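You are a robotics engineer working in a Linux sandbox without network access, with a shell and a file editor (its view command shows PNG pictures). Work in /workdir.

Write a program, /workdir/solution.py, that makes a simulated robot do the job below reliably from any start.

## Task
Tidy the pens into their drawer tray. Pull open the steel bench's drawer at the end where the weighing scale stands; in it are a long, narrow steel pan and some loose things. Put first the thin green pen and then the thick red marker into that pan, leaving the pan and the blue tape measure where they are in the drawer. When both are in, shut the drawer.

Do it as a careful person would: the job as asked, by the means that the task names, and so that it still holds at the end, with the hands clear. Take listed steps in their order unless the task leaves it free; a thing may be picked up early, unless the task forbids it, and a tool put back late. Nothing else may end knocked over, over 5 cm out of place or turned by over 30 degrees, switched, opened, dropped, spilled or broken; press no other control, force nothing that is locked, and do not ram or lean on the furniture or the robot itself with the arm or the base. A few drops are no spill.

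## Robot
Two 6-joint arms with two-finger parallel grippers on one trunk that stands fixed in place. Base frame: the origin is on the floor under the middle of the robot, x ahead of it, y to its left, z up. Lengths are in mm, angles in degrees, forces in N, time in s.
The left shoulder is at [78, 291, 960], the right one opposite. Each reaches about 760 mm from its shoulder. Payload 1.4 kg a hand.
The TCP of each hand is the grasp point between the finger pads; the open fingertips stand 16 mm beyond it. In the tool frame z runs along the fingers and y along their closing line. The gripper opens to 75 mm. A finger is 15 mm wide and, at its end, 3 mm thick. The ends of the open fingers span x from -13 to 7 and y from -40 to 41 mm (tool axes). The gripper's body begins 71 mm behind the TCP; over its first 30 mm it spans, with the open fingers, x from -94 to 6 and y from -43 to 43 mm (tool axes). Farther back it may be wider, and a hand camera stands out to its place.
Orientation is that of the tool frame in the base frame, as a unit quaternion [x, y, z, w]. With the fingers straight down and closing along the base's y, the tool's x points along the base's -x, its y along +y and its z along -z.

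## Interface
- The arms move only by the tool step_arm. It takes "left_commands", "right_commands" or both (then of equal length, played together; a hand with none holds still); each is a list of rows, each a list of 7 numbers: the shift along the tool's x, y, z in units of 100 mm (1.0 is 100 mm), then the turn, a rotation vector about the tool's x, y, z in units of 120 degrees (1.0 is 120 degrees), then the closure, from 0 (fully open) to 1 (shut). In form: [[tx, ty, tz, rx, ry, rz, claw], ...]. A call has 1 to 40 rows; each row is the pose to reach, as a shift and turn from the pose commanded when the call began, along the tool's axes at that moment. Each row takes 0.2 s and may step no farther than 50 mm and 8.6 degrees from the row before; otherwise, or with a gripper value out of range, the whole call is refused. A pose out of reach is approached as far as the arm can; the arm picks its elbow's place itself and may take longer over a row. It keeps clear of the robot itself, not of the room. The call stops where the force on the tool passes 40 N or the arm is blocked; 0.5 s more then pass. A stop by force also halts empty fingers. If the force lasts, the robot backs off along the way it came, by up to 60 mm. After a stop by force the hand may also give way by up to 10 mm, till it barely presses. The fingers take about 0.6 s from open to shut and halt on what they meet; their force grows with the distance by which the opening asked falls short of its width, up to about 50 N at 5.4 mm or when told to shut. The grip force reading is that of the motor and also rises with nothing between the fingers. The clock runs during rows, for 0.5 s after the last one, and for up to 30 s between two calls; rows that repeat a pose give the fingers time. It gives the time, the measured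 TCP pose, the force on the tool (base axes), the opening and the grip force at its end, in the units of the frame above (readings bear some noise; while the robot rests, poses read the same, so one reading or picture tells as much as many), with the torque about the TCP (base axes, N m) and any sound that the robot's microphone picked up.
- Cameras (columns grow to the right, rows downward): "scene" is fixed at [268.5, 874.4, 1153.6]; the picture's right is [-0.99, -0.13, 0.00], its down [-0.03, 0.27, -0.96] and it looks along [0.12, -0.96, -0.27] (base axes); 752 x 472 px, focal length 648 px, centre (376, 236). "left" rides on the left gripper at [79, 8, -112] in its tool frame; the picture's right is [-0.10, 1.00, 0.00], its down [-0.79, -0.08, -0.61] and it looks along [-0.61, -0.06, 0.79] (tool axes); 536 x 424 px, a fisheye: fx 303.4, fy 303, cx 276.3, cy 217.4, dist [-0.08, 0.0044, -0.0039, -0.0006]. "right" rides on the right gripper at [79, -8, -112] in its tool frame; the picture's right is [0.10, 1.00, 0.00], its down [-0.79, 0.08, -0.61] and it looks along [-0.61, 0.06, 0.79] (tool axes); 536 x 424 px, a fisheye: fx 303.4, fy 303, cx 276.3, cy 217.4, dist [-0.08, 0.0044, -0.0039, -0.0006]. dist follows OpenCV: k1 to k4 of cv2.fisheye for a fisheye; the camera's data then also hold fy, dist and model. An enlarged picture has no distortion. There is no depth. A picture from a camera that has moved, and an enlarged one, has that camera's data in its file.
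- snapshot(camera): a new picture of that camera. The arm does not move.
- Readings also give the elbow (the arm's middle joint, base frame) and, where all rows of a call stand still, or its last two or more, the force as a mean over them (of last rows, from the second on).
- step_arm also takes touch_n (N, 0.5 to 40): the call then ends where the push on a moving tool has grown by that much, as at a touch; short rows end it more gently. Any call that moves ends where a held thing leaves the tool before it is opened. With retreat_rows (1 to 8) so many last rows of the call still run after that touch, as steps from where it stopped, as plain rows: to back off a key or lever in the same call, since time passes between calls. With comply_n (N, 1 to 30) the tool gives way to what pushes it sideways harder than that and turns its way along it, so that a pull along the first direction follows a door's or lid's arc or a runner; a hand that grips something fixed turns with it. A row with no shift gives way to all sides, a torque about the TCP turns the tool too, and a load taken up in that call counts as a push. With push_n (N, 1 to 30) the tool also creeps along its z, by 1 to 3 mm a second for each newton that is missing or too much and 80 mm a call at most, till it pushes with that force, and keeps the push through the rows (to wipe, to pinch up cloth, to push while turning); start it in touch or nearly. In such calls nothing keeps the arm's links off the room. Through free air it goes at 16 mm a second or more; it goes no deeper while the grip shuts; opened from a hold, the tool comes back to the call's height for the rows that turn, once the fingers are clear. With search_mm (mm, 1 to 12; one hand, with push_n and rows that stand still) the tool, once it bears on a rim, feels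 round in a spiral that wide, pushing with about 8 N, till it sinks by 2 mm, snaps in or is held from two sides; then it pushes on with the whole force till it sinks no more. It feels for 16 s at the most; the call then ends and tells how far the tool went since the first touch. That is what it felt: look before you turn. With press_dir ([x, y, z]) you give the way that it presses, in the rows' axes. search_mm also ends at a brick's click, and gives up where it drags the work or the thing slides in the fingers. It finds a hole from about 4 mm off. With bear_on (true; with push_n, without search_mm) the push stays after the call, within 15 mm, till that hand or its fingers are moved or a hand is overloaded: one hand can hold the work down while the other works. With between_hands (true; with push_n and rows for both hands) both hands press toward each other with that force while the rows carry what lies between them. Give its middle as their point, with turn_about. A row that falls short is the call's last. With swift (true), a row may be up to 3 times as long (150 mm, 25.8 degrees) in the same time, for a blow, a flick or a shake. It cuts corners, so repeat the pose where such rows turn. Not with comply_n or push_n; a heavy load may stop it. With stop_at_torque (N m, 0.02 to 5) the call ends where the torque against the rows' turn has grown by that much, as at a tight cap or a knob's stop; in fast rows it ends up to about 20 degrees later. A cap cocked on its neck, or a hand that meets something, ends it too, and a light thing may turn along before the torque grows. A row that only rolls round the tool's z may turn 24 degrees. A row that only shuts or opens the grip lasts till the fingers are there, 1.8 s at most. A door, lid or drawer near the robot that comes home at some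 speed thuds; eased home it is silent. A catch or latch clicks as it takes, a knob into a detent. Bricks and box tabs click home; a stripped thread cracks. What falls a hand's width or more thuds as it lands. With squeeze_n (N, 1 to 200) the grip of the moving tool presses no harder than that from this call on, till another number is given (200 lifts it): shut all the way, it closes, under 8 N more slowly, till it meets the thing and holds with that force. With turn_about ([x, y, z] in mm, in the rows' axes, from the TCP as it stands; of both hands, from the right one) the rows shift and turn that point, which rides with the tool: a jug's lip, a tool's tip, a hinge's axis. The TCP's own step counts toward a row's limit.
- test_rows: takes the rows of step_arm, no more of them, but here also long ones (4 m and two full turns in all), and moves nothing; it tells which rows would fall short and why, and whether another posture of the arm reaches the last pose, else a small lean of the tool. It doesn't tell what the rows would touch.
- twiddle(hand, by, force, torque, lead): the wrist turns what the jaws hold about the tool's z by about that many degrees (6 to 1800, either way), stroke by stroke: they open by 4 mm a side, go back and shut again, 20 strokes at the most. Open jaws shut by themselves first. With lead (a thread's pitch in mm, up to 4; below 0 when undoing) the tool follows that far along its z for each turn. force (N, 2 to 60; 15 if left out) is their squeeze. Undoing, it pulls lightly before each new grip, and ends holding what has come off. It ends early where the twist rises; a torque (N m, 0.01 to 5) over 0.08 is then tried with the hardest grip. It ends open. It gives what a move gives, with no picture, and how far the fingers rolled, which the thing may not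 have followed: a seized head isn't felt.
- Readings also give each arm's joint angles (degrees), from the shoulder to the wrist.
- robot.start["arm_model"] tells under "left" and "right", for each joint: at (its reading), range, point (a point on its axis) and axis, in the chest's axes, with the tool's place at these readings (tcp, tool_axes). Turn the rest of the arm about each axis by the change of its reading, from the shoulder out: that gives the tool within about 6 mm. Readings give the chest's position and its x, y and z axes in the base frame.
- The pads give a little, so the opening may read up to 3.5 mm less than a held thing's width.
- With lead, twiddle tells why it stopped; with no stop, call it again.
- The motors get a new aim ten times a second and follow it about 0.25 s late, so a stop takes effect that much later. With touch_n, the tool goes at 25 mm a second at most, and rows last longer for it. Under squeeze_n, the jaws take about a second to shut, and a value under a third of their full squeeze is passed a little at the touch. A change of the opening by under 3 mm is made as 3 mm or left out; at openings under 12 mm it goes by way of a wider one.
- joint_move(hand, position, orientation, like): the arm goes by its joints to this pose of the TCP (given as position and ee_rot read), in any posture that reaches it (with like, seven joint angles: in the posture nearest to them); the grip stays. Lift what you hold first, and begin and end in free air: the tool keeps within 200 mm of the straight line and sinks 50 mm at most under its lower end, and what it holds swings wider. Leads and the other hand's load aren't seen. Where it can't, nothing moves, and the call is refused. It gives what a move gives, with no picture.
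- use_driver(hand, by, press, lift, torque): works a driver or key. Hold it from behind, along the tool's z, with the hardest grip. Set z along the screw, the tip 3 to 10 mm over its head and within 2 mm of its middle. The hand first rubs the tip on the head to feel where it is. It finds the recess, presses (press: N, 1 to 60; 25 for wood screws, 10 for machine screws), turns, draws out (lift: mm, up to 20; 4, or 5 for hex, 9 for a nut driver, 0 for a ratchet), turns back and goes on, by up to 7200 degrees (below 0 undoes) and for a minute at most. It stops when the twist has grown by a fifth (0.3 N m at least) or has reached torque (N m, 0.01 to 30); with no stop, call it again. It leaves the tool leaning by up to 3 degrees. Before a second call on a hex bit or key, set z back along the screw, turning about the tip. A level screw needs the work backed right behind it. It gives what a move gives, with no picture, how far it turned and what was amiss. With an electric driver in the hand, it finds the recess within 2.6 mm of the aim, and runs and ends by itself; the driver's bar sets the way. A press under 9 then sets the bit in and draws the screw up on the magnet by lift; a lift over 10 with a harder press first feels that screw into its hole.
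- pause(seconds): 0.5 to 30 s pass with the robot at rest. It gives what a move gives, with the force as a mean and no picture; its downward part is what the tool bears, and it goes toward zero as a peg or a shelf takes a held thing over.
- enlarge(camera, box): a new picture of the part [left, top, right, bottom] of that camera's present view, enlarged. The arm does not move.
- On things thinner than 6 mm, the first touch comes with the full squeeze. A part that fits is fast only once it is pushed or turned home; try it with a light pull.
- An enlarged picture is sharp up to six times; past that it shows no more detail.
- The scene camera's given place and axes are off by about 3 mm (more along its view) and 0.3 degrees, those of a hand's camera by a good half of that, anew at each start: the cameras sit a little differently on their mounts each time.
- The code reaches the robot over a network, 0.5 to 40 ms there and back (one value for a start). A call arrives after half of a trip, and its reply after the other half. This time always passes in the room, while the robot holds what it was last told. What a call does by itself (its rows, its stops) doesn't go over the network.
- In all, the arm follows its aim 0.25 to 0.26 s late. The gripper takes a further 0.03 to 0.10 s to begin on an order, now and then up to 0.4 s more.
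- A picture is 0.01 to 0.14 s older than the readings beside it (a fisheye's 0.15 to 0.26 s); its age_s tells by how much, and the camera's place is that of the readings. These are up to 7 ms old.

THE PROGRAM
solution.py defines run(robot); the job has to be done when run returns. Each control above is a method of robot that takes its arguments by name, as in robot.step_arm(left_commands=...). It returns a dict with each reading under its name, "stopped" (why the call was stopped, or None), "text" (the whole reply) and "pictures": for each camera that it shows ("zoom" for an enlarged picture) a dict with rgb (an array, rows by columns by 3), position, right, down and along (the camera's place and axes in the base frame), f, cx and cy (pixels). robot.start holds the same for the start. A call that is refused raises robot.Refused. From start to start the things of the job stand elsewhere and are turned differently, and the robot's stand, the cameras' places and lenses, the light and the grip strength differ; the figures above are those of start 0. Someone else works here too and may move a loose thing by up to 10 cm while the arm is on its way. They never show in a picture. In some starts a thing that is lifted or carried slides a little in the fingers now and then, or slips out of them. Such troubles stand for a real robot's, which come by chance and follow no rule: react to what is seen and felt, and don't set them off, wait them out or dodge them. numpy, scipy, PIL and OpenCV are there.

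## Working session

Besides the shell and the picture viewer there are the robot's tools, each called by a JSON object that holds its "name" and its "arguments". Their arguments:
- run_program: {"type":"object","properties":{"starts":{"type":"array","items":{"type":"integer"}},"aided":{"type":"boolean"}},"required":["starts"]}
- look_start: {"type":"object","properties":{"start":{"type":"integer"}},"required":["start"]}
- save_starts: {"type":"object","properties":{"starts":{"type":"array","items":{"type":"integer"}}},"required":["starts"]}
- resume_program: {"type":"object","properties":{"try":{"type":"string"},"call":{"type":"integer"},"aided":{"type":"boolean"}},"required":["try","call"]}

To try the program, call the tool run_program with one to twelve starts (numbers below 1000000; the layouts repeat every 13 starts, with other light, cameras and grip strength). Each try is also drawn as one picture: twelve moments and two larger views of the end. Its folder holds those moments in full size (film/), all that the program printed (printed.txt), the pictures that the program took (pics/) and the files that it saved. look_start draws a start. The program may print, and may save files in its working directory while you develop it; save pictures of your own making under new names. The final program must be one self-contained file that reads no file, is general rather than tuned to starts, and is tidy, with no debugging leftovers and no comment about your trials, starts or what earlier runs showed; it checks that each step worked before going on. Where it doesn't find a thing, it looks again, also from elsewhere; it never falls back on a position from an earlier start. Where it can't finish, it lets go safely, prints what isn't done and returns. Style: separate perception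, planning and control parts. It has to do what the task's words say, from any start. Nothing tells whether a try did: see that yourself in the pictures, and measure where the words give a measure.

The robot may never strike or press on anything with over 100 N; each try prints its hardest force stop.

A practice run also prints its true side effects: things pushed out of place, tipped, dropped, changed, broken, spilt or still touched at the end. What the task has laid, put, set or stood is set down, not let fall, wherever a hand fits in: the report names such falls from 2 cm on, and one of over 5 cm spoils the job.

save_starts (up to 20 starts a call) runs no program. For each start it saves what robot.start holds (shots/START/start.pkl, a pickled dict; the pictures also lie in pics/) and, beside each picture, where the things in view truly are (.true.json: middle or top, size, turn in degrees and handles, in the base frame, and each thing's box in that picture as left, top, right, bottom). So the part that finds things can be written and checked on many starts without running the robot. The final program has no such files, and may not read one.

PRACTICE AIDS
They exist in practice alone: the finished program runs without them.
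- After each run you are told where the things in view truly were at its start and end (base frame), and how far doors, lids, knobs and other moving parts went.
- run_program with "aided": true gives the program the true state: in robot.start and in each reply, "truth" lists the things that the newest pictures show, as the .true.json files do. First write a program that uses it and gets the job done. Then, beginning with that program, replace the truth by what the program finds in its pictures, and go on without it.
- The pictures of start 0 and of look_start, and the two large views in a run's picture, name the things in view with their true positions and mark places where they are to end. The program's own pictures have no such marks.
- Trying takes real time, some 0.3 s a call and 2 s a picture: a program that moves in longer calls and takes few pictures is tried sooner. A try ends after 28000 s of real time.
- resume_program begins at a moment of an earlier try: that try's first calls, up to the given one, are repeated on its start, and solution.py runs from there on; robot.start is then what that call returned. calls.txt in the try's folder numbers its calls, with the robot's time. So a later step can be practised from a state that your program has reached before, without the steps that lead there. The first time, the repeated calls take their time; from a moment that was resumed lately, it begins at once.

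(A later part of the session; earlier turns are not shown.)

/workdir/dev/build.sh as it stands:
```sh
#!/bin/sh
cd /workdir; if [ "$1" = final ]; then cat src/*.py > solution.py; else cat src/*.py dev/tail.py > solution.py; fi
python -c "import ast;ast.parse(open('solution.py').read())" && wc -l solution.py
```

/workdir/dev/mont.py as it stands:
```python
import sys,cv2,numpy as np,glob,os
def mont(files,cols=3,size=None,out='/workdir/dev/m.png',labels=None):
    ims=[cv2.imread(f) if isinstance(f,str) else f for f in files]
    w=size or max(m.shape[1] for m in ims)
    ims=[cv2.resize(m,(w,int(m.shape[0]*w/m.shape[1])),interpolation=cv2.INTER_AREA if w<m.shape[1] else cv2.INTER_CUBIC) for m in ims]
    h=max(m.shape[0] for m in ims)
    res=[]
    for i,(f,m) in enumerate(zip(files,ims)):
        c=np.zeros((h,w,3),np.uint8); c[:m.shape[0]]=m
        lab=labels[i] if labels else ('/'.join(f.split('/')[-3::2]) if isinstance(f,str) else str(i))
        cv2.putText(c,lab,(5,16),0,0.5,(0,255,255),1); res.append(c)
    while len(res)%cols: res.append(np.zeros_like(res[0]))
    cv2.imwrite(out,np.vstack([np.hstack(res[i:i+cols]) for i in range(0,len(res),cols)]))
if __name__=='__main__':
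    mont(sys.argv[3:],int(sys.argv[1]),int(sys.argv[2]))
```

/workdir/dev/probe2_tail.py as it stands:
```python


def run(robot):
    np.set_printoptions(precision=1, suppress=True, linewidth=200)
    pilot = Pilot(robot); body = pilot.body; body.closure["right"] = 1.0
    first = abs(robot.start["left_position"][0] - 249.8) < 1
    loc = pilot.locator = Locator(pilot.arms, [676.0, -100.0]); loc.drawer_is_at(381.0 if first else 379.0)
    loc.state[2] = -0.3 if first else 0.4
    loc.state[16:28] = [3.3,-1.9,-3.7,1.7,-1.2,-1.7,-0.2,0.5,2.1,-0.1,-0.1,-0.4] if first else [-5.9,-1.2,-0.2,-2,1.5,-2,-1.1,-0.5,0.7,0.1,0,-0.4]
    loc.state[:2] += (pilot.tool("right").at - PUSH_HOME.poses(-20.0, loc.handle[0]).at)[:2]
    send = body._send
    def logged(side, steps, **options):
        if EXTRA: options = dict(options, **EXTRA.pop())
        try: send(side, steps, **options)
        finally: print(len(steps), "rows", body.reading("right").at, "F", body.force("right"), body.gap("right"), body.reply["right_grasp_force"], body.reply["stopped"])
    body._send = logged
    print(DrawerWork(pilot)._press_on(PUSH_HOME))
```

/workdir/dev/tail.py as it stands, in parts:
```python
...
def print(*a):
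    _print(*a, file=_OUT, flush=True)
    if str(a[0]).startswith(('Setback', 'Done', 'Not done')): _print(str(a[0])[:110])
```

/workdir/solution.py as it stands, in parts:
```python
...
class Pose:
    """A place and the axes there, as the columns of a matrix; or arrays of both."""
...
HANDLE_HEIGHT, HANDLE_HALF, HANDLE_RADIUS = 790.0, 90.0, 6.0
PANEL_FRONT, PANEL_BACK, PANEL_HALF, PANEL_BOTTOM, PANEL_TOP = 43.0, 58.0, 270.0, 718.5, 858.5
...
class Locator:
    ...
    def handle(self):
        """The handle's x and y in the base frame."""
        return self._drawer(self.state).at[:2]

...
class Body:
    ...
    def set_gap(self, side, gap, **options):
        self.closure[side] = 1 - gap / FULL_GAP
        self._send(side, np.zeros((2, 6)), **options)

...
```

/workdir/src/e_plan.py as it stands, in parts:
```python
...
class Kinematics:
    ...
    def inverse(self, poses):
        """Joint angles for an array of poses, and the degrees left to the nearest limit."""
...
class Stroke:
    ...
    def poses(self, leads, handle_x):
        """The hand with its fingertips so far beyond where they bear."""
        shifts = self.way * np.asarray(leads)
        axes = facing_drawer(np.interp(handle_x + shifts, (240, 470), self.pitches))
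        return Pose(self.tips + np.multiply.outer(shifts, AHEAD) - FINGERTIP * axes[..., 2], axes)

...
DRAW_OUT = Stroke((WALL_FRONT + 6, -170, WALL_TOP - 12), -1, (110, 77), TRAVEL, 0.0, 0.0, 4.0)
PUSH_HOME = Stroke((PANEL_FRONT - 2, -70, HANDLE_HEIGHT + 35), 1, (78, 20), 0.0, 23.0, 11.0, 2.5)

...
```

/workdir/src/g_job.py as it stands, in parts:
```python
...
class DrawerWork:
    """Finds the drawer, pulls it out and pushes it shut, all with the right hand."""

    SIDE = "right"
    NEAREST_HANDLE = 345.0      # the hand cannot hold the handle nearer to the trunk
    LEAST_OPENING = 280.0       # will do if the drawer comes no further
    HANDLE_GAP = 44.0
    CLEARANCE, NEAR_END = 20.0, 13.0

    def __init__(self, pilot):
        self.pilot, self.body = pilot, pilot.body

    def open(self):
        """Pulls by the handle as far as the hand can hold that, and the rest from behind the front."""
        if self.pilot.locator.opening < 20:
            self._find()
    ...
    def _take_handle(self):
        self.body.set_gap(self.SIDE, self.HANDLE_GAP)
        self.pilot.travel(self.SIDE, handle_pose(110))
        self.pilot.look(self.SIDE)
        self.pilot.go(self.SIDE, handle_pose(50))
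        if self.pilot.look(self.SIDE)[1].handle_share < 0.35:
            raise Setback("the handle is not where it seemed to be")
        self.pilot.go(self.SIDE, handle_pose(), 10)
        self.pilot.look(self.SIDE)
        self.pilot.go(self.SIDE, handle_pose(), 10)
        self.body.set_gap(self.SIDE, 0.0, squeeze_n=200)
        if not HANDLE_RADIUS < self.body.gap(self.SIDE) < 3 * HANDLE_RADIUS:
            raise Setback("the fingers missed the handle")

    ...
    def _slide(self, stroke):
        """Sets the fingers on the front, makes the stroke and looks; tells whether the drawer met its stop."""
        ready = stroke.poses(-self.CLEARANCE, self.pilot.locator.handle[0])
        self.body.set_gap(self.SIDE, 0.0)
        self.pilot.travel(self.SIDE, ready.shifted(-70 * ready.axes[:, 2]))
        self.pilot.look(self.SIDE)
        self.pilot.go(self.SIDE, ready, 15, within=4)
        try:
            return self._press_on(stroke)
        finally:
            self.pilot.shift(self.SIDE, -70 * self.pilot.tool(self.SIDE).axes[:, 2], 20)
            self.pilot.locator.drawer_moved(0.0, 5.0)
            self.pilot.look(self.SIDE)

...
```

```bash
cd /workdir && python - <<'E'
def sub(p,old,new):
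    s=open(p).read(); assert s.count(old)==1,(old,s.count(old)); open(p,'w').write(s.replace(old,new))
G='src/g_job.py'
sub('src/e_plan.py',"(PANEL_FRONT - 2, -70, HANDLE_HEIGHT + 35)","(PANEL_FRONT - 2, -50, HANDLE_HEIGHT + 35)")
sub(G,"    HANDLE_GAP = 44.0\n","    HANDLE_GAP, FULL_SQUEEZE = 44.0, 200.0\n")
sub(G,"squeeze_n=200)","squeeze_n=self.FULL_SQUEEZE)")
sub(G,"""self.pilot.locator.handle[0])
        self.body.set_gap(self.SIDE, 0.0)
""","""self.pilot.locator.handle[0])
        self.body.set_gap(self.SIDE, 0.0, squeeze_n=self.FULL_SQUEEZE)
""")
E
python - <<'E'
exec(open('/workdir/dev/t32.py').read().split("if __name__")[0])
for H in ((676,-100),(676,-50),(626,-100),(626,-50),(626,0),(676,0)):
    p=PUSH_HOME.poses(np.arange(-20,421,10.),H[0]-380.); p=Pose(p.at+[H[0]-380,H[1],0],p.axes); print(H,ARMS['right'].inverse(p)[1].min().round())
E
(cat src/*.py dev/probe2_tail.py; echo 'EXTRA=[{"touch_n":9}]') > solution.py
```

```text
(676, -100) 21.0
(676, -50) 12.0
(626, -100) 27.0
(626, -50) 34.0
(626, 0) 22.0
(676, 0) 0.0
```

{"name": "resume_program", "arguments": {"try": "030_start4001", "call": 95}}

```text
start 4001: the program ran to its end; ended at 205 s after 2 calls; force stops 0; side effects: none; picture: runs/048_start4001/film.png
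truly, at the start (base frame, mm): tool drawer middle [866.0, -100.0, 771.0], slid to 0.0 (shut 0.0, open 380.0)
truly, at the end (base frame, mm): tool drawer middle [486.0, -100.0, 771.0], slid to 380.0 (shut 0.0, open 380.0); pen middle [484.0, -205.0, 743.0], turned 97.0 degrees; small steel pan middle [460.0, -202.0, 767.0], turned -90.0 degrees; marker pen middle [443.0, -204.0, 748.0], turned 98.0 degrees; tape measure middle [680.0, -202.0, 768.0], turned -90.0 degrees
truly, parts that move: tool drawer slides from 0 (shut) to 380 (open) mm: 0 at the start, 0 to 380 on the way, 380 at the end
20 rows [ 322.4 -167.   839.4] F [-0.4 -0.5  0.4] 0.0 31.8 stopped in row 4 (right hand): the force on the tool changed by as much as was asked; the commanded pose now lies on the row's line, as far along as the tool got
4 rows [ 311.6 -170.1  838. ] F [ 0.4 -0.8 -3.5] 0.0 31.8 None
False
```

```bash
cd /workdir && sed -i 's/(PANEL_FRONT - 2, -50, HANDLE_HEIGHT + 35)/(PANEL_FRONT - 2, -55, HANDLE_HEIGHT + 35)/' src/e_plan.py && dev/build.sh final && awk 'length>120' solution.py && cp solution.py dev/solution_run049.py && diff /tmp/solution_run029.py solution.py; cat dev/last.py
```

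```text
1834 solution.py
1139c1139
< PUSH_HOME = Stroke((PANEL_FRONT - 2, -70, HANDLE_HEIGHT + 35), 1, (78, 20), 0.0, 23.0, 11.0, 2.5)
---
> PUSH_HOME = Stroke((PANEL_FRONT - 2, -55, HANDLE_HEIGHT + 35), 1, (78, 20), 0.0, 23.0, 11.0, 2.5)
1488c1488
<     HANDLE_GAP = 44.0
---
>     HANDLE_GAP, FULL_SQUEEZE = 44.0, 200.0
1543c1543
<         self.body.set_gap(self.SIDE, 0.0, squeeze_n=200)
---
>         self.body.set_gap(self.SIDE, 0.0, squeeze_n=self.FULL_SQUEEZE)
1568c1568
<         self.body.set_gap(self.SIDE, 0.0)
---
>         self.body.set_gap(self.SIDE, 0.0, squeeze_n=self.FULL_SQUEEZE)
1600a1601
>             lead = stroke.lead(self.pilot.tool(self.SIDE))      # a stop sets the aim to where the hand is
# contact sheet: the picture taken after the last pen was laid (third from the end)
import sys,glob; sys.path.insert(0,'/workdir/dev')
from mont import mont
runs=sorted(glob.glob('/workdir/runs/'+sys.argv[1]+'*'),key=lambda r:int(r.split('start')[1]))
files=[sorted(glob.glob(r+'/pics/*.png'))[-3] for r in runs]
mont(files,4,460,out='/workdir/dev/last_%s.png'%sys.argv[1],labels=[f.split('/')[-3]+' '+f.split('/')[-1] for f in files])
```

{"name": "run_program", "arguments": {"starts": [5000,5001,5002,5003,5004,5005,5006,5007,5008,5009,5010,5012]}}

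```text
start 5000: the program ran to its end; ended at 217 s after 105 calls; force stops 0; side effects: none; picture: runs/049_start5000/film.png
truly, at the start (base frame, mm): tool drawer middle [816.0, -50.0, 771.0], slid to 0.0 (shut 0.0, open 380.0)
truly, at the end (base frame, mm): tool drawer middle [816.0, -50.0, 771.0], slid to -0.0 (shut 0.0, open 380.0); pen middle [814.0, -138.0, 744.0], turned 87.0 degrees; small steel pan middle [790.0, -154.0, 767.0], turned -90.0 degrees; marker pen middle [764.0, -160.0, 747.0], turned -79.0 degrees
truly, parts that move: tool drawer slides from 0 (shut) to 380 (open) mm: 0 at the start, 0 to 380 on the way, -0 at the end; bucket handle turns from 93 (shut) to -93 (open) degrees: 93 at the start, 93 to 93 on the way, 93 at the end
Done.

start 5001: the program ran to its end; ended at 189 s after 97 calls; force stops 0; side effects: none; picture: runs/049_start5001/film.png
truly, at the start (base frame, mm): tool drawer middle [816.0, -50.0, 771.0], slid to 0.0 (shut 0.0, open 380.0)
truly, at the end (base frame, mm): tool drawer middle [816.0, -50.0, 771.0], slid to -0.0 (shut 0.0, open 380.0)
truly, parts that move: tool drawer slides from 0 (shut) to 380 (open) mm: 0 at the start, 0 to 380 on the way, -0 at the end; bucket handle turns from 93 (shut) to -93 (open) degrees: 93 at the start, 93 to 93 on the way, 93 at the end
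Done.

start 5002: the program ran to its end; ended at 212 s after 106 calls; force stops 0; side effects: none; picture: runs/049_start5002/film.png
truly, at the start (base frame, mm): tool drawer middle [866.0, -100.0, 771.0], slid to 0.0 (shut 0.0, open 380.0)
truly, at the end (base frame, mm): tool drawer middle [866.0, -100.0, 771.0], slid to -0.0 (shut 0.0, open 380.0)
truly, parts that move: tool drawer slides from 0 (shut) to 380 (open) mm: 0 at the start, 0 to 380 on the way, -0 at the end; bucket handle turns from 93 (shut) to -93 (open) degrees: 93 at the start, 93 to 93 on the way, 93 at the end
Done.

start 5003: the program ran to its end; ended at 221 s after 105 calls; force stops 0; side effects: none; picture: runs/049_start5003/film.png
truly, at the start (base frame, mm): tool drawer middle [866.0, -50.0, 771.0], slid to 0.0 (shut 0.0, open 380.0)
truly, at the end (base frame, mm): tool drawer middle [866.0, -50.0, 771.0], slid to -0.0 (shut 0.0, open 380.0); pen middle [927.0, -125.0, 744.0], turned 108.0 degrees; small steel pan middle [916.0, -144.0, 767.0], turned -68.0 degrees
truly, parts that move: tool drawer slides from 0 (shut) to 380 (open) mm: 0 at the start, 0 to 380 on the way, -0 at the end; bucket handle turns from 93 (shut) to -93 (open) degrees: 93 at the start, 93 to 93 on the way, 93 at the end
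Done.

start 5004: the program ran to its end; ended at 221 s after 108 calls; force stops 0; side effects: none; picture: runs/049_start5004/film.png
truly, at the start (base frame, mm): tool drawer middle [816.0, -50.0, 771.0], slid to 0.0 (shut 0.0, open 380.0)
truly, at the end (base frame, mm): tool drawer middle [816.0, -50.0, 771.0], slid to -0.0 (shut 0.0, open 380.0); pen middle [848.0, -126.0, 745.0], turned -72.0 degrees; small steel pan middle [836.0, -153.0, 767.0], turned 117.0 degrees
truly, parts that move: tool drawer slides from 0 (shut) to 380 (open) mm: 0 at the start, 0 to 380 on the way, -0 at the end; bucket handle turns from 93 (shut) to -93 (open) degrees: 93 at the start, 93 to 93 on the way, 93 at the end
Done.

start 5005: the program ran to its end; ended at 206 s after 100 calls; force stops 0; side effects: none; picture: runs/049_start5005/film.png
truly, at the start (base frame, mm): tool drawer middle [816.0, 0.0, 771.0], slid to 0.0 (shut 0.0, open 380.0)
truly, at the end (base frame, mm): tool drawer middle [816.0, 0.0, 771.0], slid to -0.0 (shut 0.0, open 380.0); pen middle [804.0, -99.0, 743.0], turned -91.0 degrees; small steel pan middle [790.0, -100.0, 767.0], turned -90.0 degrees; marker pen middle [765.0, -80.0, 747.0], turned -93.0 degrees
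truly, parts that move: tool drawer slides from 0 (shut) to 380 (open) mm: 0 at the start, 0 to 380 on the way, -0 at the end; bucket handle turns from 93 (shut) to -93 (open) degrees: 93 at the start, 93 to 93 on the way, 93 at the end
Done.

start 5006: the program ran to its end; ended at 219 s after 109 calls; force stops 0; side effects: none; picture: runs/049_start5006/film.png
truly, at the start (base frame, mm): tool drawer middle [816.0, -50.0, 771.0], slid to 0.0 (shut 0.0, open 380.0)
truly, at the end (base frame, mm): tool drawer middle [816.0, -50.0, 771.0], slid to -0.0 (shut 0.0, open 380.0); pen middle [850.0, -80.0, 743.0], turned -80.0 degrees; small steel pan middle [838.0, -111.0, 767.0], turned -72.0 degrees
truly, parts that move: tool drawer slides from 0 (shut) to 380 (open) mm: 0 at the start, 0 to 380 on the way, -0 at the end; bucket handle turns from 93 (shut) to -93 (open) degrees: 93 at the start, 93 to 93 on the way, 93 at the end
Done.

start 5007: the program ran to its end; ended at 207 s after 97 calls; force stops 0; side effects: none; picture: runs/049_start5007/film.png
truly, at the start (base frame, mm): tool drawer middle [866.0, -50.0, 771.0], slid to 0.0 (shut 0.0, open 380.0)
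truly, at the end (base frame, mm): tool drawer middle [866.0, -50.0, 771.0], slid to -0.0 (shut 0.0, open 380.0)
truly, parts that move: tool drawer slides from 0 (shut) to 380 (open) mm: 0 at the start, 0 to 380 on the way, -0 at the end; bucket handle turns from 93 (shut) to -93 (open) degrees: 93 at the start, 93 to 93 on the way, 93 at the end
Done.

start 5008: the program ran to its end; ended at 198 s after 101 calls; force stops 0; side effects: none; picture: runs/049_start5008/film.png
truly, at the start (base frame, mm): tool drawer middle [816.0, -50.0, 771.0], slid to 0.0 (shut 0.0, open 380.0)
truly, at the end (base frame, mm): tool drawer middle [816.0, -50.0, 771.0], slid to -0.0 (shut 0.0, open 380.0)
truly, parts that move: tool drawer slides from 0 (shut) to 380 (open) mm: 0 at the start, 0 to 380 on the way, -0 at the end; bucket handle turns from 93 (shut) to -93 (open) degrees: 93 at the start, 93 to 93 on the way, 93 at the end
Done.

start 5009: the program ran to its end; ended at 225 s after 110 calls; force stops 0; side effects: none; picture: runs/049_start5009/film.png
truly, at the start (base frame, mm): tool drawer middle [866.0, -50.0, 771.0], slid to 0.0 (shut 0.0, open 380.0)
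truly, at the end (base frame, mm): tool drawer middle [866.0, -50.0, 771.0], slid to -0.0 (shut 0.0, open 380.0); pen middle [867.0, -145.0, 743.0], turned 93.0 degrees; small steel pan middle [840.0, -157.0, 767.0], turned -90.0 degrees; marker pen middle [823.0, -165.0, 747.0], turned -81.0 degrees
truly, parts that move: tool drawer slides from 0 (shut) to 380 (open) mm: 0 at the start, 0 to 380 on the way, -0 at the end; bucket handle turns from 93 (shut) to -93 (open) degrees: 93 at the start, 93 to 93 on the way, 93 at the end
Done.

start 5010: the program ran to its end; ended at 212 s after 105 calls; force stops 0; side effects: none; picture: runs/049_start5010/film.png
truly, at the start (base frame, mm): tool drawer middle [816.0, -100.0, 771.0], slid to 0.0 (shut 0.0, open 380.0)
truly, at the end (base frame, mm): tool drawer middle [816.0, -100.0, 771.0], slid to -0.0 (shut 0.0, open 380.0); pen middle [752.0, -180.0, 745.0], turned 90.0 degrees; small steel pan middle [771.0, -180.0, 767.0], turned -90.0 degrees; marker pen middle [797.0, -170.0, 747.0], turned 83.0 degrees
truly, parts that move: tool drawer slides from 0 (shut) to 380 (open) mm: 0 at the start, 0 to 380 on the way, -0 at the end; bucket handle turns from 93 (shut) to -93 (open) degrees: 93 at the start, 93 to 93 on the way, 93 at the end
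Done.

start 5012: the program ran to its end; ended at 222 s after 107 calls; force stops 0; side effects: none; picture: runs/049_start5012/film.png
truly, at the start (base frame, mm): tool drawer middle [866.0, -100.0, 771.0], slid to 0.0 (shut 0.0, open 380.0)
truly, at the end (base frame, mm): tool drawer middle [866.0, -100.0, 771.0], slid to -0.0 (shut 0.0, open 380.0); pen middle [884.0, -278.0, 743.0], turned -18.0 degrees; small steel pan middle [879.0, -255.0, 767.0], turned 179.0 degrees; marker pen middle [863.0, -231.0, 748.0], turned -7.0 degrees
truly, parts that move: tool drawer slides from 0 (shut) to 380 (open) mm: 0 at the start, 0 to 380 on the way, -0 at the end; bucket handle turns from 93 (shut) to -93 (open) degrees: 93 at the start, 93 to 93 on the way, 93 at the end
Done.
```

```bash
cd /workdir && python dev/last.py 049; python -c "print([(s,s%13) for s in (5011,5015,5025,5028,5038,6000,6002,6004,6006,6008,6010,6012)])"
```

```text
[(5011, 6), (5015, 10), (5025, 7), (5028, 10), (5038, 7), (6000, 7), (6002, 9), (6004, 11), (6006, 0), (6008, 2), (6010, 4), (6012, 6)]
```

View /workdir/dev/last_049.png

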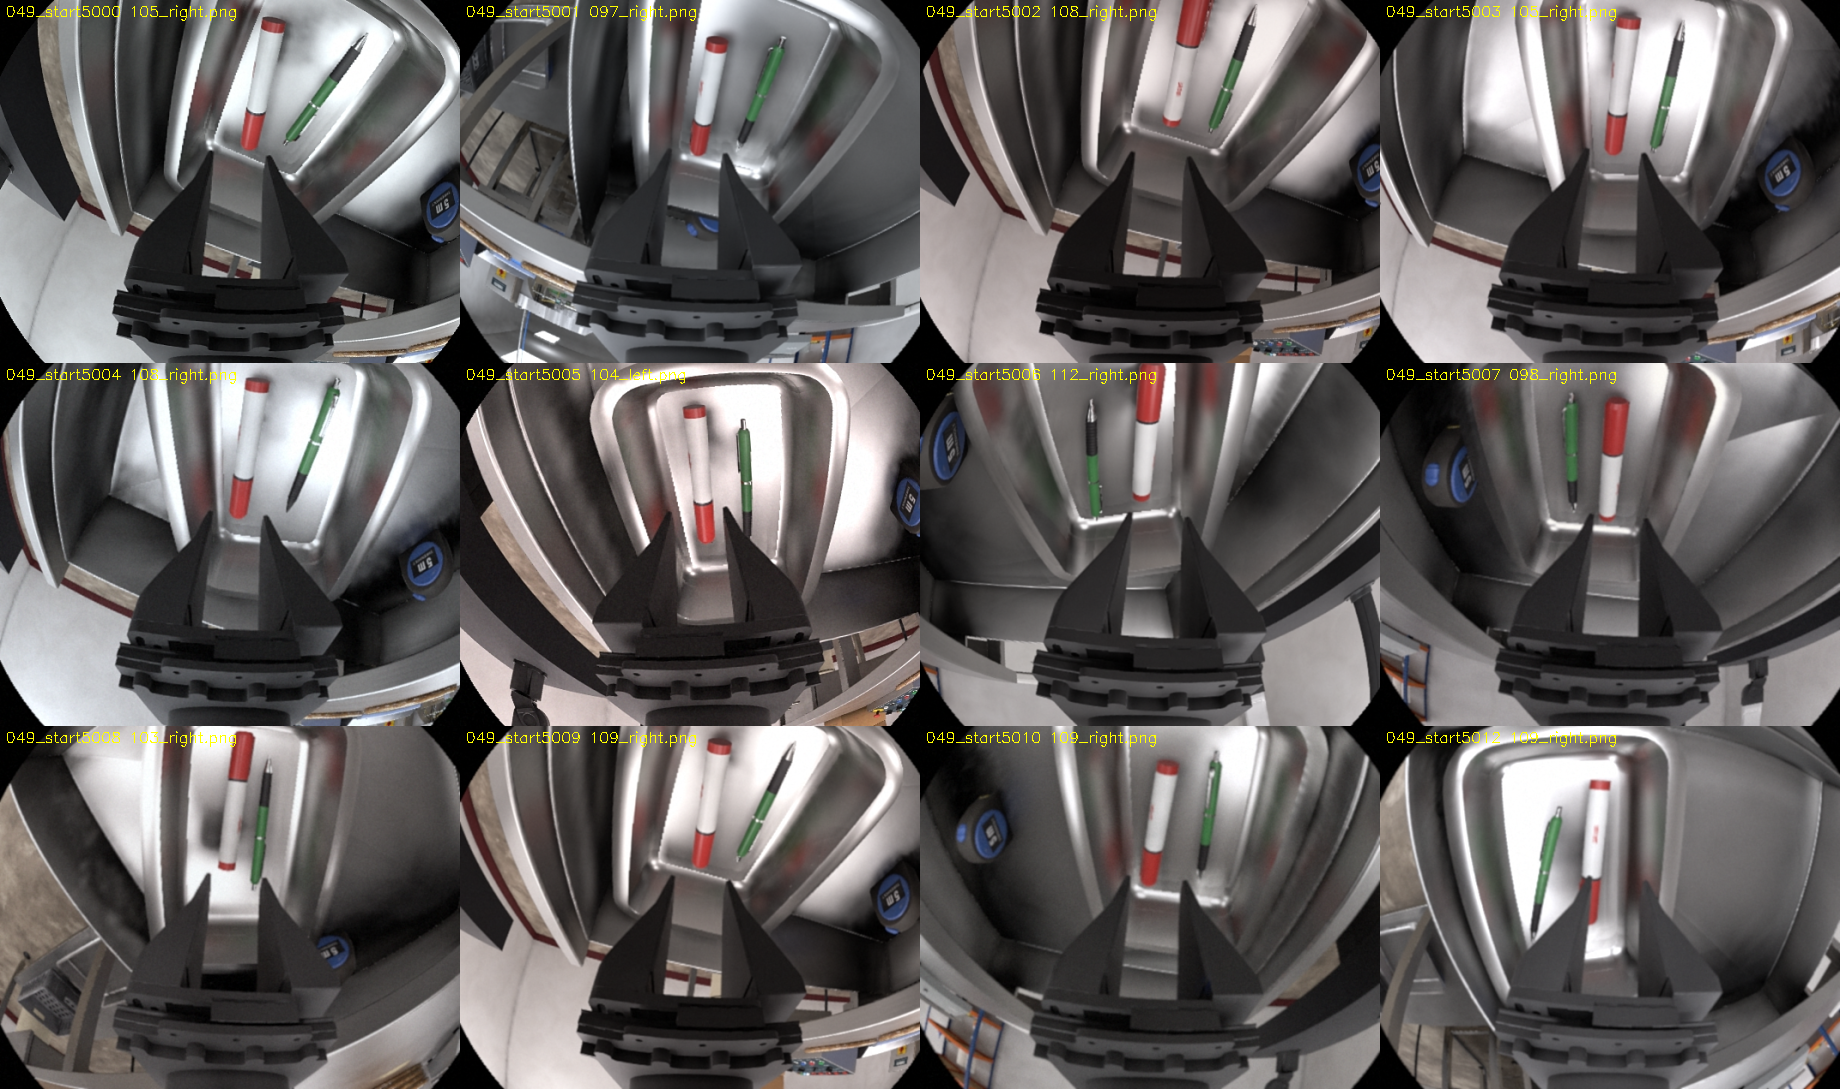

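{"name": "run_program", "arguments": {"starts": [5011,5015,5025,5028,5038,6001,6003,6004,6006,6008,6010,6011]}}

```text
start 5011: the program ran to its end; ended at 196 s after 97 calls; force stops 0; side effects: none; picture: runs/050_start5011/film.png
truly, at the start (base frame, mm): tool drawer middle [816.0, -50.0, 771.0], slid to 0.0 (shut 0.0, open 380.0)
truly, at the end (base frame, mm): tool drawer middle [816.0, -50.0, 771.0], slid to -0.0 (shut 0.0, open 380.0)
truly, parts that move: tool drawer slides from 0 (shut) to 380 (open) mm: 0 at the start, 0 to 380 on the way, -0 at the end; bucket handle turns from 93 (shut) to -93 (open) degrees: 93 at the start, 93 to 93 on the way, 93 at the end
Done.

start 5015: the program ran to its end; ended at 218 s after 107 calls; force stops 0; side effects: none; picture: runs/050_start5015/film.png
truly, at the start (base frame, mm): tool drawer middle [866.0, -100.0, 771.0], slid to 0.0 (shut 0.0, open 380.0)
truly, at the end (base frame, mm): tool drawer middle [866.0, -100.0, 771.0], slid to -0.0 (shut 0.0, open 380.0); pen middle [859.0, -205.0, 743.0], turned 96.0 degrees; small steel pan middle [840.0, -202.0, 767.0], turned -90.0 degrees; marker pen middle [820.0, -203.0, 748.0], turned 95.0 degrees
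truly, parts that move: tool drawer slides from 0 (shut) to 380 (open) mm: 0 at the start, 0 to 380 on the way, -0 at the end; bucket handle turns from 93 (shut) to -93 (open) degrees: 93 at the start, 93 to 93 on the way, 93 at the end
Done.

start 5025: the program ran to its end; ended at 229 s after 110 calls; force stops 0; side effects: none; picture: runs/050_start5025/film.png
truly, at the start (base frame, mm): tool drawer middle [866.0, -100.0, 771.0], slid to 0.0 (shut 0.0, open 380.0)
truly, at the end (base frame, mm): tool drawer middle [866.0, -100.0, 771.0], slid to -0.0 (shut 0.0, open 380.0); pen middle [883.0, -270.0, 745.0], turned -17.0 degrees; small steel pan middle [879.0, -255.0, 767.0], turned 179.0 degrees; marker pen middle [885.0, -239.0, 748.0], turned 158.0 degrees
truly, parts that move: tool drawer slides from 0 (shut) to 380 (open) mm: 0 at the start, 0 to 380 on the way, -0 at the end; bucket handle turns from 93 (shut) to -93 (open) degrees: 93 at the start, 93 to 93 on the way, 93 at the end
Setback: the red marker is not where it was
Done.

start 5028: the program ran to its end; ended at 272 s after 131 calls; force stops 0; side effects: none; picture: runs/050_start5028/film.png
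truly, at the start (base frame, mm): tool drawer middle [866.0, -100.0, 771.0], slid to 0.0 (shut 0.0, open 380.0)
truly, at the end (base frame, mm): tool drawer middle [866.0, -100.0, 771.0], slid to -0.0 (shut 0.0, open 380.0); pen middle [858.0, -209.0, 744.0], turned 97.0 degrees; small steel pan middle [840.0, -202.0, 767.0], turned -90.0 degrees; marker pen middle [815.0, -210.0, 749.0], turned -86.0 degrees
truly, parts that move: tool drawer slides from 0 (shut) to 380 (open) mm: 0 at the start, 0 to 380 on the way, -0 at the end; bucket handle turns from 93 (shut) to -93 (open) degrees: 93 at the start, 93 to 93 on the way, 93 at the end
Setback: the right arm stopped (stopped in row 9 (right hand): the held thing left the tool; the commanded pose is now the measured one)
Done.

start 5038: the program ran to its end; ended at 216 s after 105 calls; force stops 0; side effects: none; picture: runs/050_start5038/film.png
truly, at the start (base frame, mm): tool drawer middle [866.0, -100.0, 771.0], slid to 0.0 (shut 0.0, open 380.0)
truly, at the end (base frame, mm): tool drawer middle [866.0, -100.0, 771.0], slid to -0.0 (shut 0.0, open 380.0); pen middle [886.0, -270.0, 745.0], turned -17.0 degrees; small steel pan middle [879.0, -255.0, 767.0], turned 179.0 degrees; marker pen middle [865.0, -233.0, 748.0], turned -6.0 degrees
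truly, parts that move: tool drawer slides from 0 (shut) to 380 (open) mm: 0 at the start, 0 to 380 on the way, -0 at the end; bucket handle turns from 93 (shut) to -93 (open) degrees: 93 at the start, 93 to 93 on the way, 93 at the end
Done.

start 6001: the program ran to its end; ended at 225 s after 108 calls; force stops 0; side effects: none; picture: runs/050_start6001/film.png
truly, at the start (base frame, mm): tool drawer middle [816.0, -50.0, 771.0], slid to 0.0 (shut 0.0, open 380.0)
truly, at the end (base frame, mm): tool drawer middle [816.0, -50.0, 771.0], slid to -0.0 (shut 0.0, open 380.0); pen middle [820.0, -138.0, 743.0], turned 86.0 degrees; small steel pan middle [790.0, -154.0, 767.0], turned -90.0 degrees; marker pen middle [769.0, -161.0, 747.0], turned -76.0 degrees
truly, parts that move: tool drawer slides from 0 (shut) to 380 (open) mm: 0 at the start, 0 to 380 on the way, -0 at the end; bucket handle turns from 93 (shut) to -93 (open) degrees: 93 at the start, 93 to 93 on the way, 93 at the end
Done.

start 6003: the program ran to its end; ended at 202 s after 102 calls; force stops 1, the hardest at 40 N; side effects: none; picture: runs/050_start6003/film.png
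truly, at the start (base frame, mm): tool drawer middle [866.0, -100.0, 771.0], slid to 0.0 (shut 0.0, open 380.0)
truly, at the end (base frame, mm): tool drawer middle [866.0, -100.0, 771.0], slid to 0.0 (shut 0.0, open 380.0)
truly, parts that move: tool drawer slides from 0 (shut) to 380 (open) mm: 0 at the start, 0 to 380 on the way, 0 at the end; bucket handle turns from 93 (shut) to -93 (open) degrees: 93 at the start, 93 to 93 on the way, 93 at the end
Done.

start 6004: the program ran to its end; ended at 222 s after 106 calls; force stops 0; side effects: none; picture: runs/050_start6004/film.png
truly, at the start (base frame, mm): tool drawer middle [866.0, -50.0, 771.0], slid to 0.0 (shut 0.0, open 380.0)
truly, at the end (base frame, mm): tool drawer middle [866.0, -50.0, 771.0], slid to -0.0 (shut 0.0, open 380.0); pen middle [930.0, -126.0, 744.0], turned 108.0 degrees; small steel pan middle [916.0, -144.0, 767.0], turned -67.0 degrees; marker pen middle [888.0, -143.0, 747.0], turned -73.0 degrees
truly, parts that move: tool drawer slides from 0 (shut) to 380 (open) mm: 0 at the start, 0 to 380 on the way, -0 at the end; bucket handle turns from 93 (shut) to -93 (open) degrees: 93 at the start, 93 to 93 on the way, 93 at the end
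Done.

start 6006: the program ran to its end; ended at 205 s after 101 calls; force stops 0; side effects: none; picture: runs/050_start6006/film.png
truly, at the start (base frame, mm): tool drawer middle [816.0, 0.0, 771.0], slid to 0.0 (shut 0.0, open 380.0)
truly, at the end (base frame, mm): tool drawer middle [816.0, 0.0, 771.0], slid to -0.0 (shut 0.0, open 380.0); pen middle [804.0, -99.0, 743.0], turned -90.0 degrees; small steel pan middle [790.0, -100.0, 767.0], turned -90.0 degrees; marker pen middle [772.0, -80.0, 748.0], turned -93.0 degrees
truly, parts that move: tool drawer slides from 0 (shut) to 380 (open) mm: 0 at the start, 0 to 380 on the way, -0 at the end; bucket handle turns from 93 (shut) to -93 (open) degrees: 93 at the start, 93 to 93 on the way, 93 at the end
Done.

start 6008: the program ran to its end; ended at 192 s after 96 calls; force stops 0; side effects: none; picture: runs/050_start6008/film.png
truly, at the start (base frame, mm): tool drawer middle [866.0, -50.0, 771.0], slid to 0.0 (shut 0.0, open 380.0)
truly, at the end (base frame, mm): tool drawer middle [866.0, -50.0, 771.0], slid to -0.0 (shut 0.0, open 380.0)
truly, parts that move: tool drawer slides from 0 (shut) to 380 (open) mm: 0 at the start, 0 to 380 on the way, -0 at the end; bucket handle turns from 93 (shut) to -93 (open) degrees: 93 at the start, 93 to 93 on the way, 93 at the end
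Done.

start 6010: the program ran to its end; ended at 215 s after 104 calls; force stops 0; side effects: none; picture: runs/050_start6010/film.png
truly, at the start (base frame, mm): tool drawer middle [866.0, -50.0, 771.0], slid to 0.0 (shut 0.0, open 380.0)
truly, at the end (base frame, mm): tool drawer middle [866.0, -50.0, 771.0], slid to -0.0 (shut 0.0, open 380.0); pen middle [860.0, -142.0, 744.0], turned 89.0 degrees; small steel pan middle [840.0, -157.0, 767.0], turned -90.0 degrees; marker pen middle [817.0, -168.0, 747.0], turned -83.0 degrees
truly, parts that move: tool drawer slides from 0 (shut) to 380 (open) mm: 0 at the start, 0 to 380 on the way, -0 at the end; bucket handle turns from 93 (shut) to -93 (open) degrees: 93 at the start, 93 to 93 on the way, 93 at the end
Done.

start 6011: the program ran to its end; ended at 208 s after 103 calls; force stops 0; side effects: none; picture: runs/050_start6011/film.png
truly, at the start (base frame, mm): tool drawer middle [816.0, -100.0, 771.0], slid to 0.0 (shut 0.0, open 380.0)
truly, at the end (base frame, mm): tool drawer middle [816.0, -100.0, 771.0], slid to -0.0 (shut 0.0, open 380.0); pen middle [740.0, -186.0, 744.0], turned 90.0 degrees; small steel pan middle [771.0, -180.0, 767.0], turned -90.0 degrees; marker pen middle [791.0, -172.0, 747.0], turned 80.0 degrees
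truly, parts that move: tool drawer slides from 0 (shut) to 380 (open) mm: 0 at the start, 0 to 380 on the way, -0 at the end; bucket handle turns from 93 (shut) to -93 (open) degrees: 93 at the start, 93 to 93 on the way, 93 at the end
Done.
```

```bash
cd /workdir && python dev/last.py 050; echo 6003; awk '{printf "%s:%s:%s ", $1,$2,substr($4,1,4)}' runs/050_start6003/calls.txt; echo; echo 5028; awk '{printf "%s:%s:%s ", $1,$2,substr($4,1,4)}' runs/050_start5028/calls.txt | cut -c800-; echo; python - <<'E'
import sys,glob; sys.path.insert(0,'/workdir/dev')
from mont import mont
a=sorted(glob.glob('/workdir/runs/050_start5028/pics/*.png'))[-12:-2]
b=sorted(glob.glob('/workdir/runs/050_start5025/pics/*.png'))[-9:-4]
f=a+b; mont(f,5,370,out='/workdir/dev/m5028.png',labels=[x.split('/')[-3][-4:]+' '+x.split('/')[-1] for x in f])
E
```

```text
6003
1:3.6:step 2:4.9:step 3:4.9:snap 4:7.5:step 5:7.5:snap 6:16.8:step 7:20.7:step 8:20.7:snap 9:22.7:step 10:22.7:snap 11:25.0:step 12:25.1:snap 13:26.5:step 14:27.6:step 15:31.7:step 16:35.8:step 17:37.3:step 18:38.4:step 19:38.4:snap 20:39.7:step 21:41.0:step 22:42.7:step 23:43.9:step 24:46.6:step 25:46.6:snap 26:49.2:step 27:51.5:step 28:54.8:step 29:59.3:step 30:60.6:step 31:62.0:step 32:65.3:step 33:67.0:step 34:67.0:snap 35:68.9:step 36:73.1:step 37:73.1:snap 38:75.4:step 39:77.5:step 40:77.5:snap 41:84.7:step 42:87.7:step 43:87.7:snap 44:90.2:step 45:90.2:snap 46:92.0:step 47:93.7:step 48:95.0:step 49:97.1:step 50:99.8:step 51:104.1:step 52:104.1:snap 53:107.4:step 54:108.7:step 55:110.6:step 56:111.7:step 57:114.4:step 58:114.4:snap 59:120.4:step 60:123.8:step 61:126.9:step 62:126.9:snap 63:129.6:step 64:129.6:snap 65:131.3:step 66:132.4:step 67:134.1:step 68:135.4:step 69:136.8:step 70:138.1:step 71:139.4:step 72:142.1:step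 73:145.0:step 74:149.3:step 75:152.4:step 76:152.4:snap 77:155.7:step 78:156.8:step 79:158.5:step 80:159.6:step 81:160.7:step 82:162.2:step 83:164.9:step 84:164.9:snap 85:166.7:step 86:170.5:step 87:174.0:step 88:174.0:snap 89:176.5:step 90:177.6:step 91:182.1:step 92:186.6:step 93:188.9:step 94:190.0:step 95:191.1:step 96:192.2:step 97:193.1:step 98:194.4:step 99:196.2:step 100:196.2:snap 101:199.6:step 102:202.4:step 
5028
132.2:step 63:133.3:step 64:136.0:step 65:136.1:snap 66:141.8:step 67:145.2:step 68:148.3:step 69:148.4:snap 70:151.0:step 71:151.1:snap 72:152.8:step 73:154.0:step 74:155.7:step 75:156.9:step 76:158.0:step 77:159.3:step 78:160.7:step 79:163.0:step 80:165.7:step 81:167.1:step 82:169.0:step 83:170.2:step 84:173.3:step 85:173.4:snap 86:178.5:step 87:180.7:step 88:180.8:snap 89:185.6:step 90:186.6:step 91:190.6:step 92:190.6:snap 93:201.5:step 94:202.8:step 95:207.2:step 96:207.2:snap 97:210.0:step 98:210.0:snap 99:212.0:step 100:213.1:step 101:214.9:step 102:216.2:step 103:218.5:step 104:221.2:step 105:225.4:step 106:225.4:snap 107:229.0:step 108:230.4:step 109:232.1:step 110:233.2:step 111:236.0:step 112:236.0:snap 113:237.9:step 114:240.3:step 115:240.3:snap 116:242.5:step 117:243.7:step 118:248.2:step 119:252.8:step 120:255.3:step 121:256.4:step 122:257.6:step 123:258.7:step 124:259.8:step 125:261.0:step 126:262.1:step 127:264.1:step 128:265.8:step 129:265.8:snap 130:269.2:step 131:272.2:step 
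```

View /workdir/dev/last_050.png

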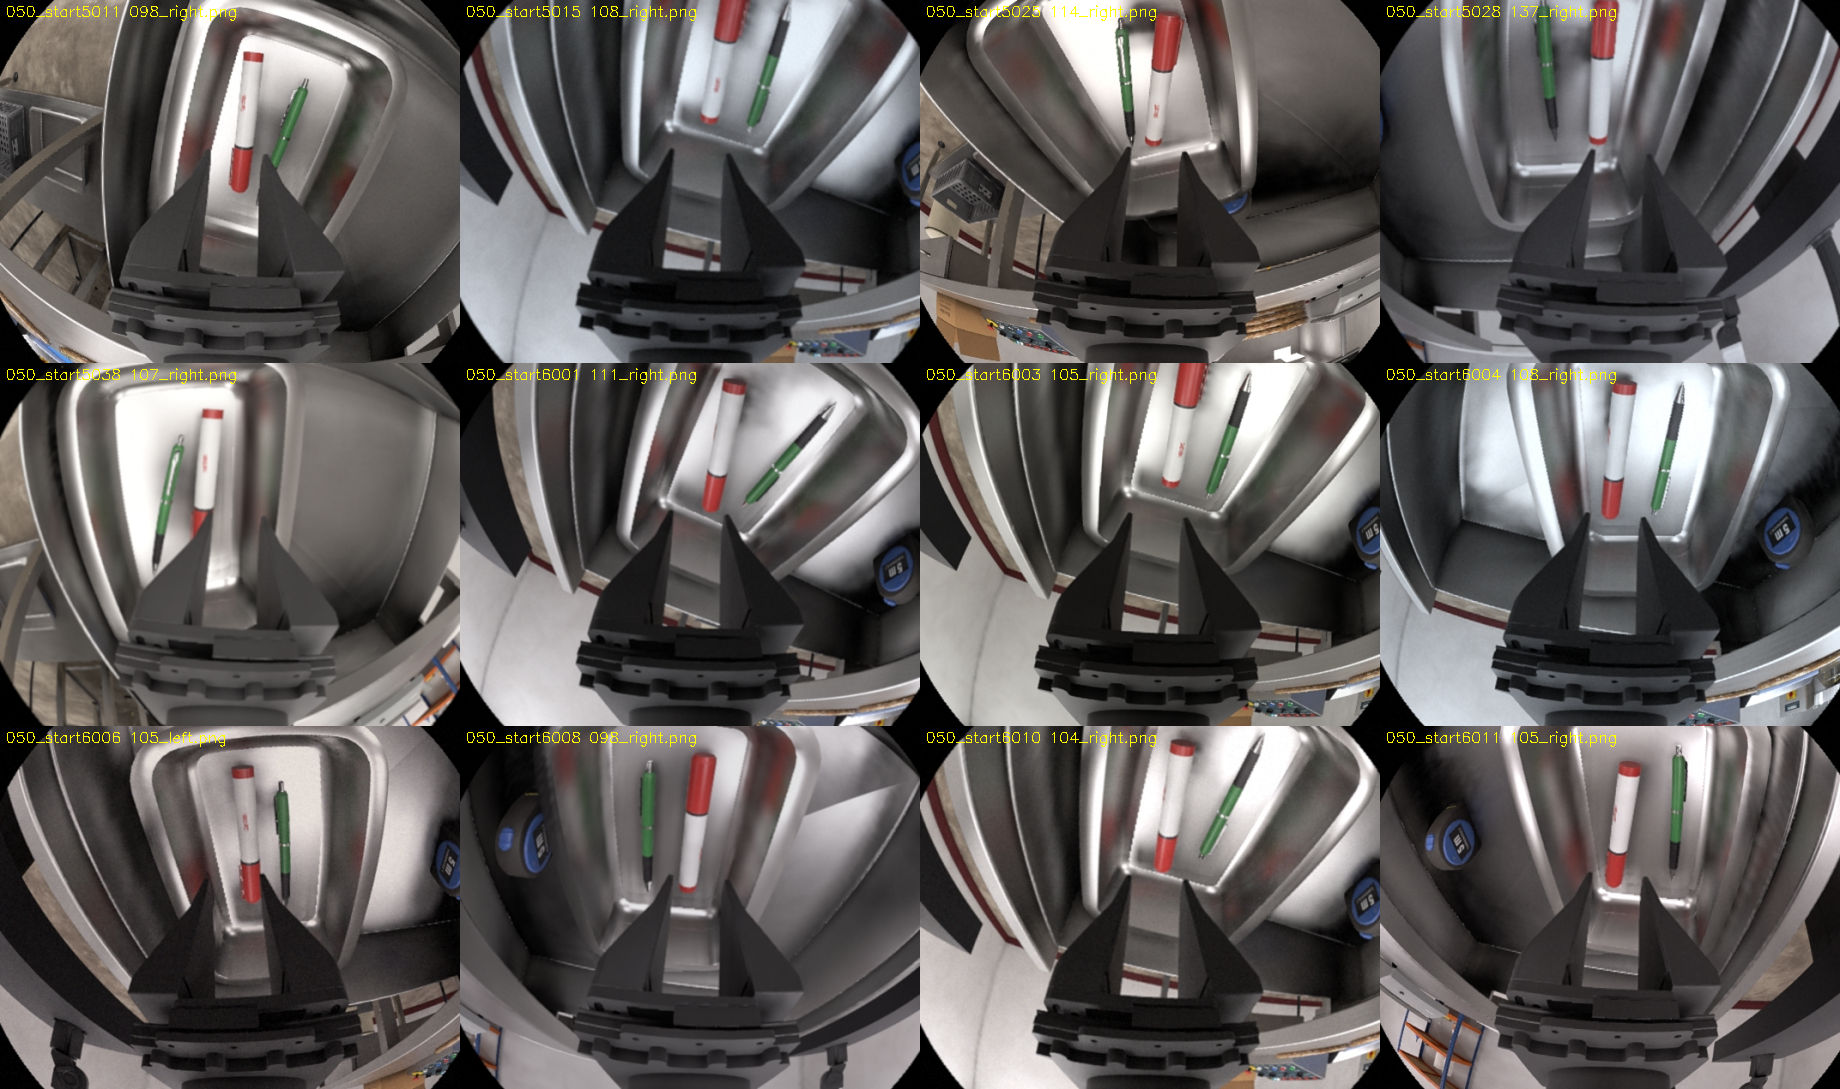

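View /workdir/dev/m5028.png

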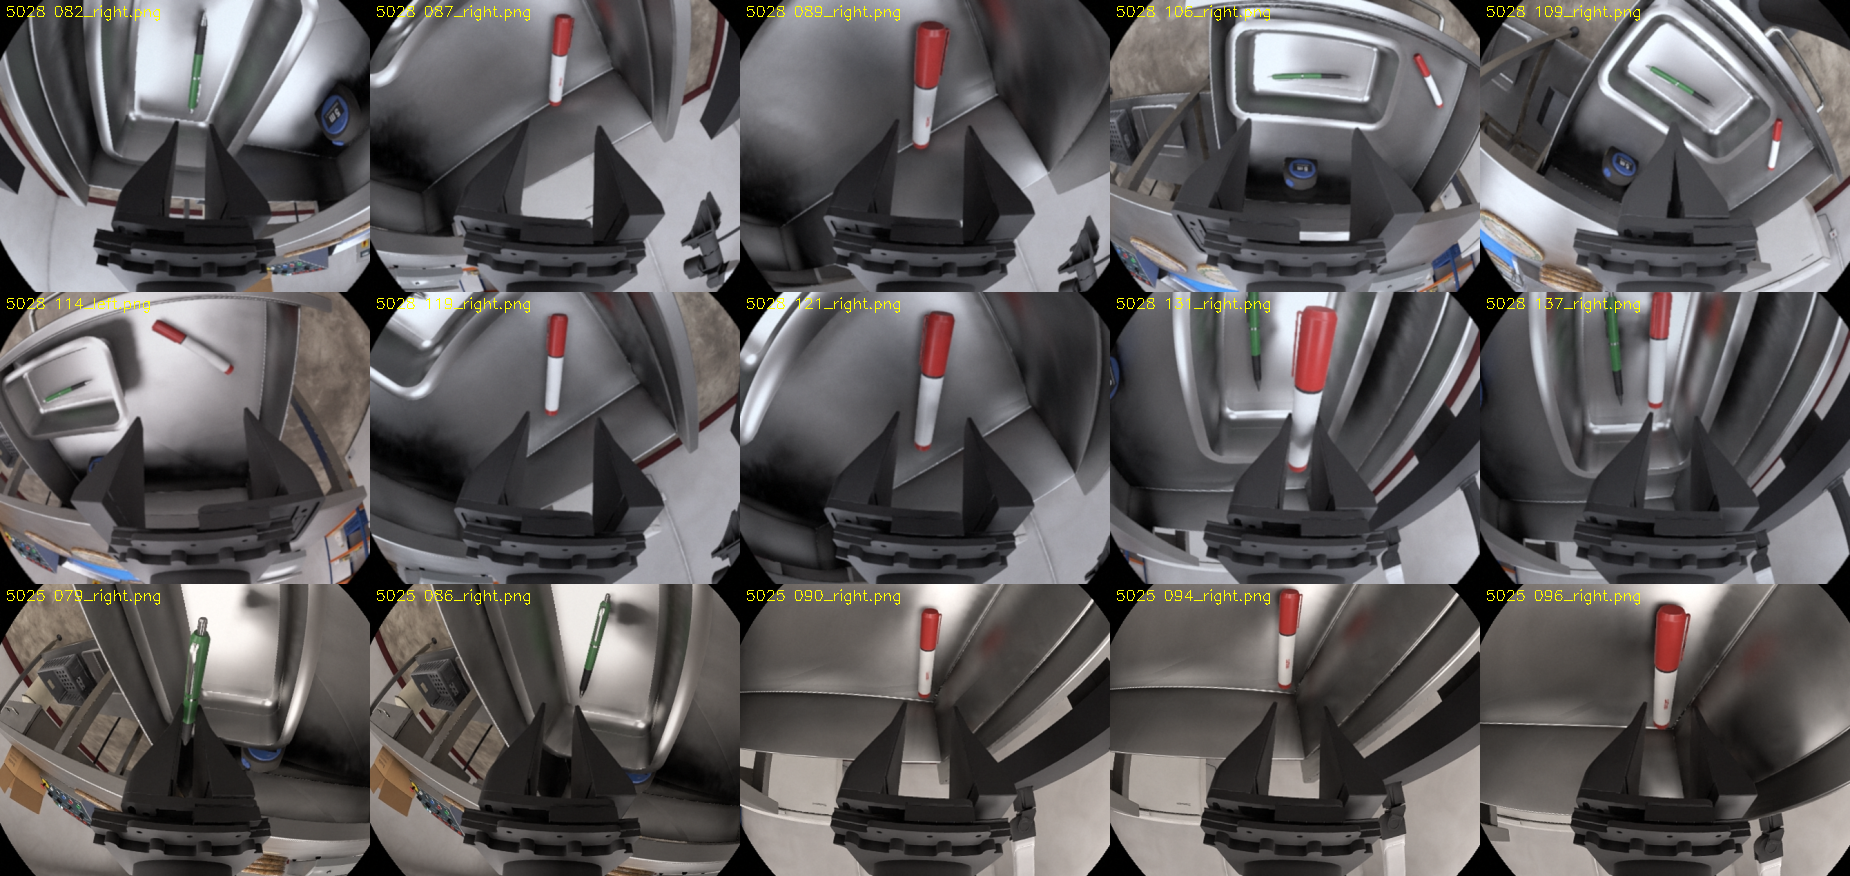

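```bash
cd /workdir && cmp solution.py dev/solution_run049.py && cat > solution.py <<'E'
def run(robot):
    s = robot.start
    print(s["right_position"], s["right_wrist_force"], s["right_finger_gap"], s["stopped"])
E
```

```text
(no output)
```

{"name": "resume_program", "arguments": {"try": "050_start6003", "call": 96, "aided": true}}

```text
start 6003: the program ran to its end; ended at 192 s after 0 calls; force stops 0; side effects: tool drawer is still touched; picture: runs/051_start6003/film.png
truly, at the start (base frame, mm): tool drawer middle [866.0, -100.0, 771.0], slid to 0.0 (shut 0.0, open 380.0)
truly, at the end (base frame, mm): tool drawer middle [865.0, -100.0, 771.0], slid to 1.0 (shut 0.0, open 380.0); bucket handle middle [855.0, 84.0, 488.0], turned to 93.0 degrees (shut 93.0, open -93.0)
truly, parts that move: tool drawer slides from 0 (shut) to 380 (open) mm: 0 at the start, 0 to 380 on the way, 1 at the end; bucket handle turns from 93 (shut) to -93 (open) degrees: 93 at the start, 93 to 93 on the way, 93 at the end
[700.9, -160.7, 810.7] [-17.8, -1.8, 5.0] 0.0 None
```

{"name": "resume_program", "arguments": {"try": "050_start6003", "call": 97, "aided": true}}

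```text
start 6003: the program ran to its end; ended at 193 s after 0 calls; force stops 1, the hardest at 40 N; side effects: none; picture: runs/052_start6003/film.png
truly, at the start (base frame, mm): tool drawer middle [866.0, -100.0, 771.0], slid to 0.0 (shut 0.0, open 380.0)
truly, at the end (base frame, mm): tool drawer middle [866.0, -100.0, 771.0], slid to 0.0 (shut 0.0, open 380.0); bucket handle middle [855.0, 84.0, 488.0], turned to 93.0 degrees (shut 93.0, open -93.0)
truly, parts that move: tool drawer slides from 0 (shut) to 380 (open) mm: 0 at the start, 0 to 1 on the way, 0 at the end; bucket handle turns from 93 (shut) to -93 (open) degrees: 93 at the start, 93 to 93 on the way, 93 at the end
[700.0, -160.1, 812.6] [0.1, 1.2, 0.3] 0.0 stopped in row 3 (right hand): the force on the tool passed its limit at 40 N (the readings are from after the stop); the commanded pose is now the measured one
```

```bash
cd /workdir && dev/build.sh final && cmp solution.py runs/050_start6003/solution.py && echo "identical to the tested file"; awk 'length>120' solution.py; grep -nE "open\(|pickle|truth|print\(|import " solution.py; grep -niE "#.*(start [0-9]|trial|earlier run|debug)" solution.py
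```

```text
1834 solution.py
identical to the tested file
9:from copy import deepcopy
10:from dataclasses import dataclass, field
11:from functools import lru_cache, partial
12:from itertools import product
14:import cv2
15:import numpy as np
16:from scipy import ndimage
17:from scipy.spatial.transform import Rotation as Rot
1494:    def open(self):
1818:            print(f"Setback: {setback}")
1834:    print("Not done: " + "; ".join(name for name, *_ in steps) if steps else "Done.")
```

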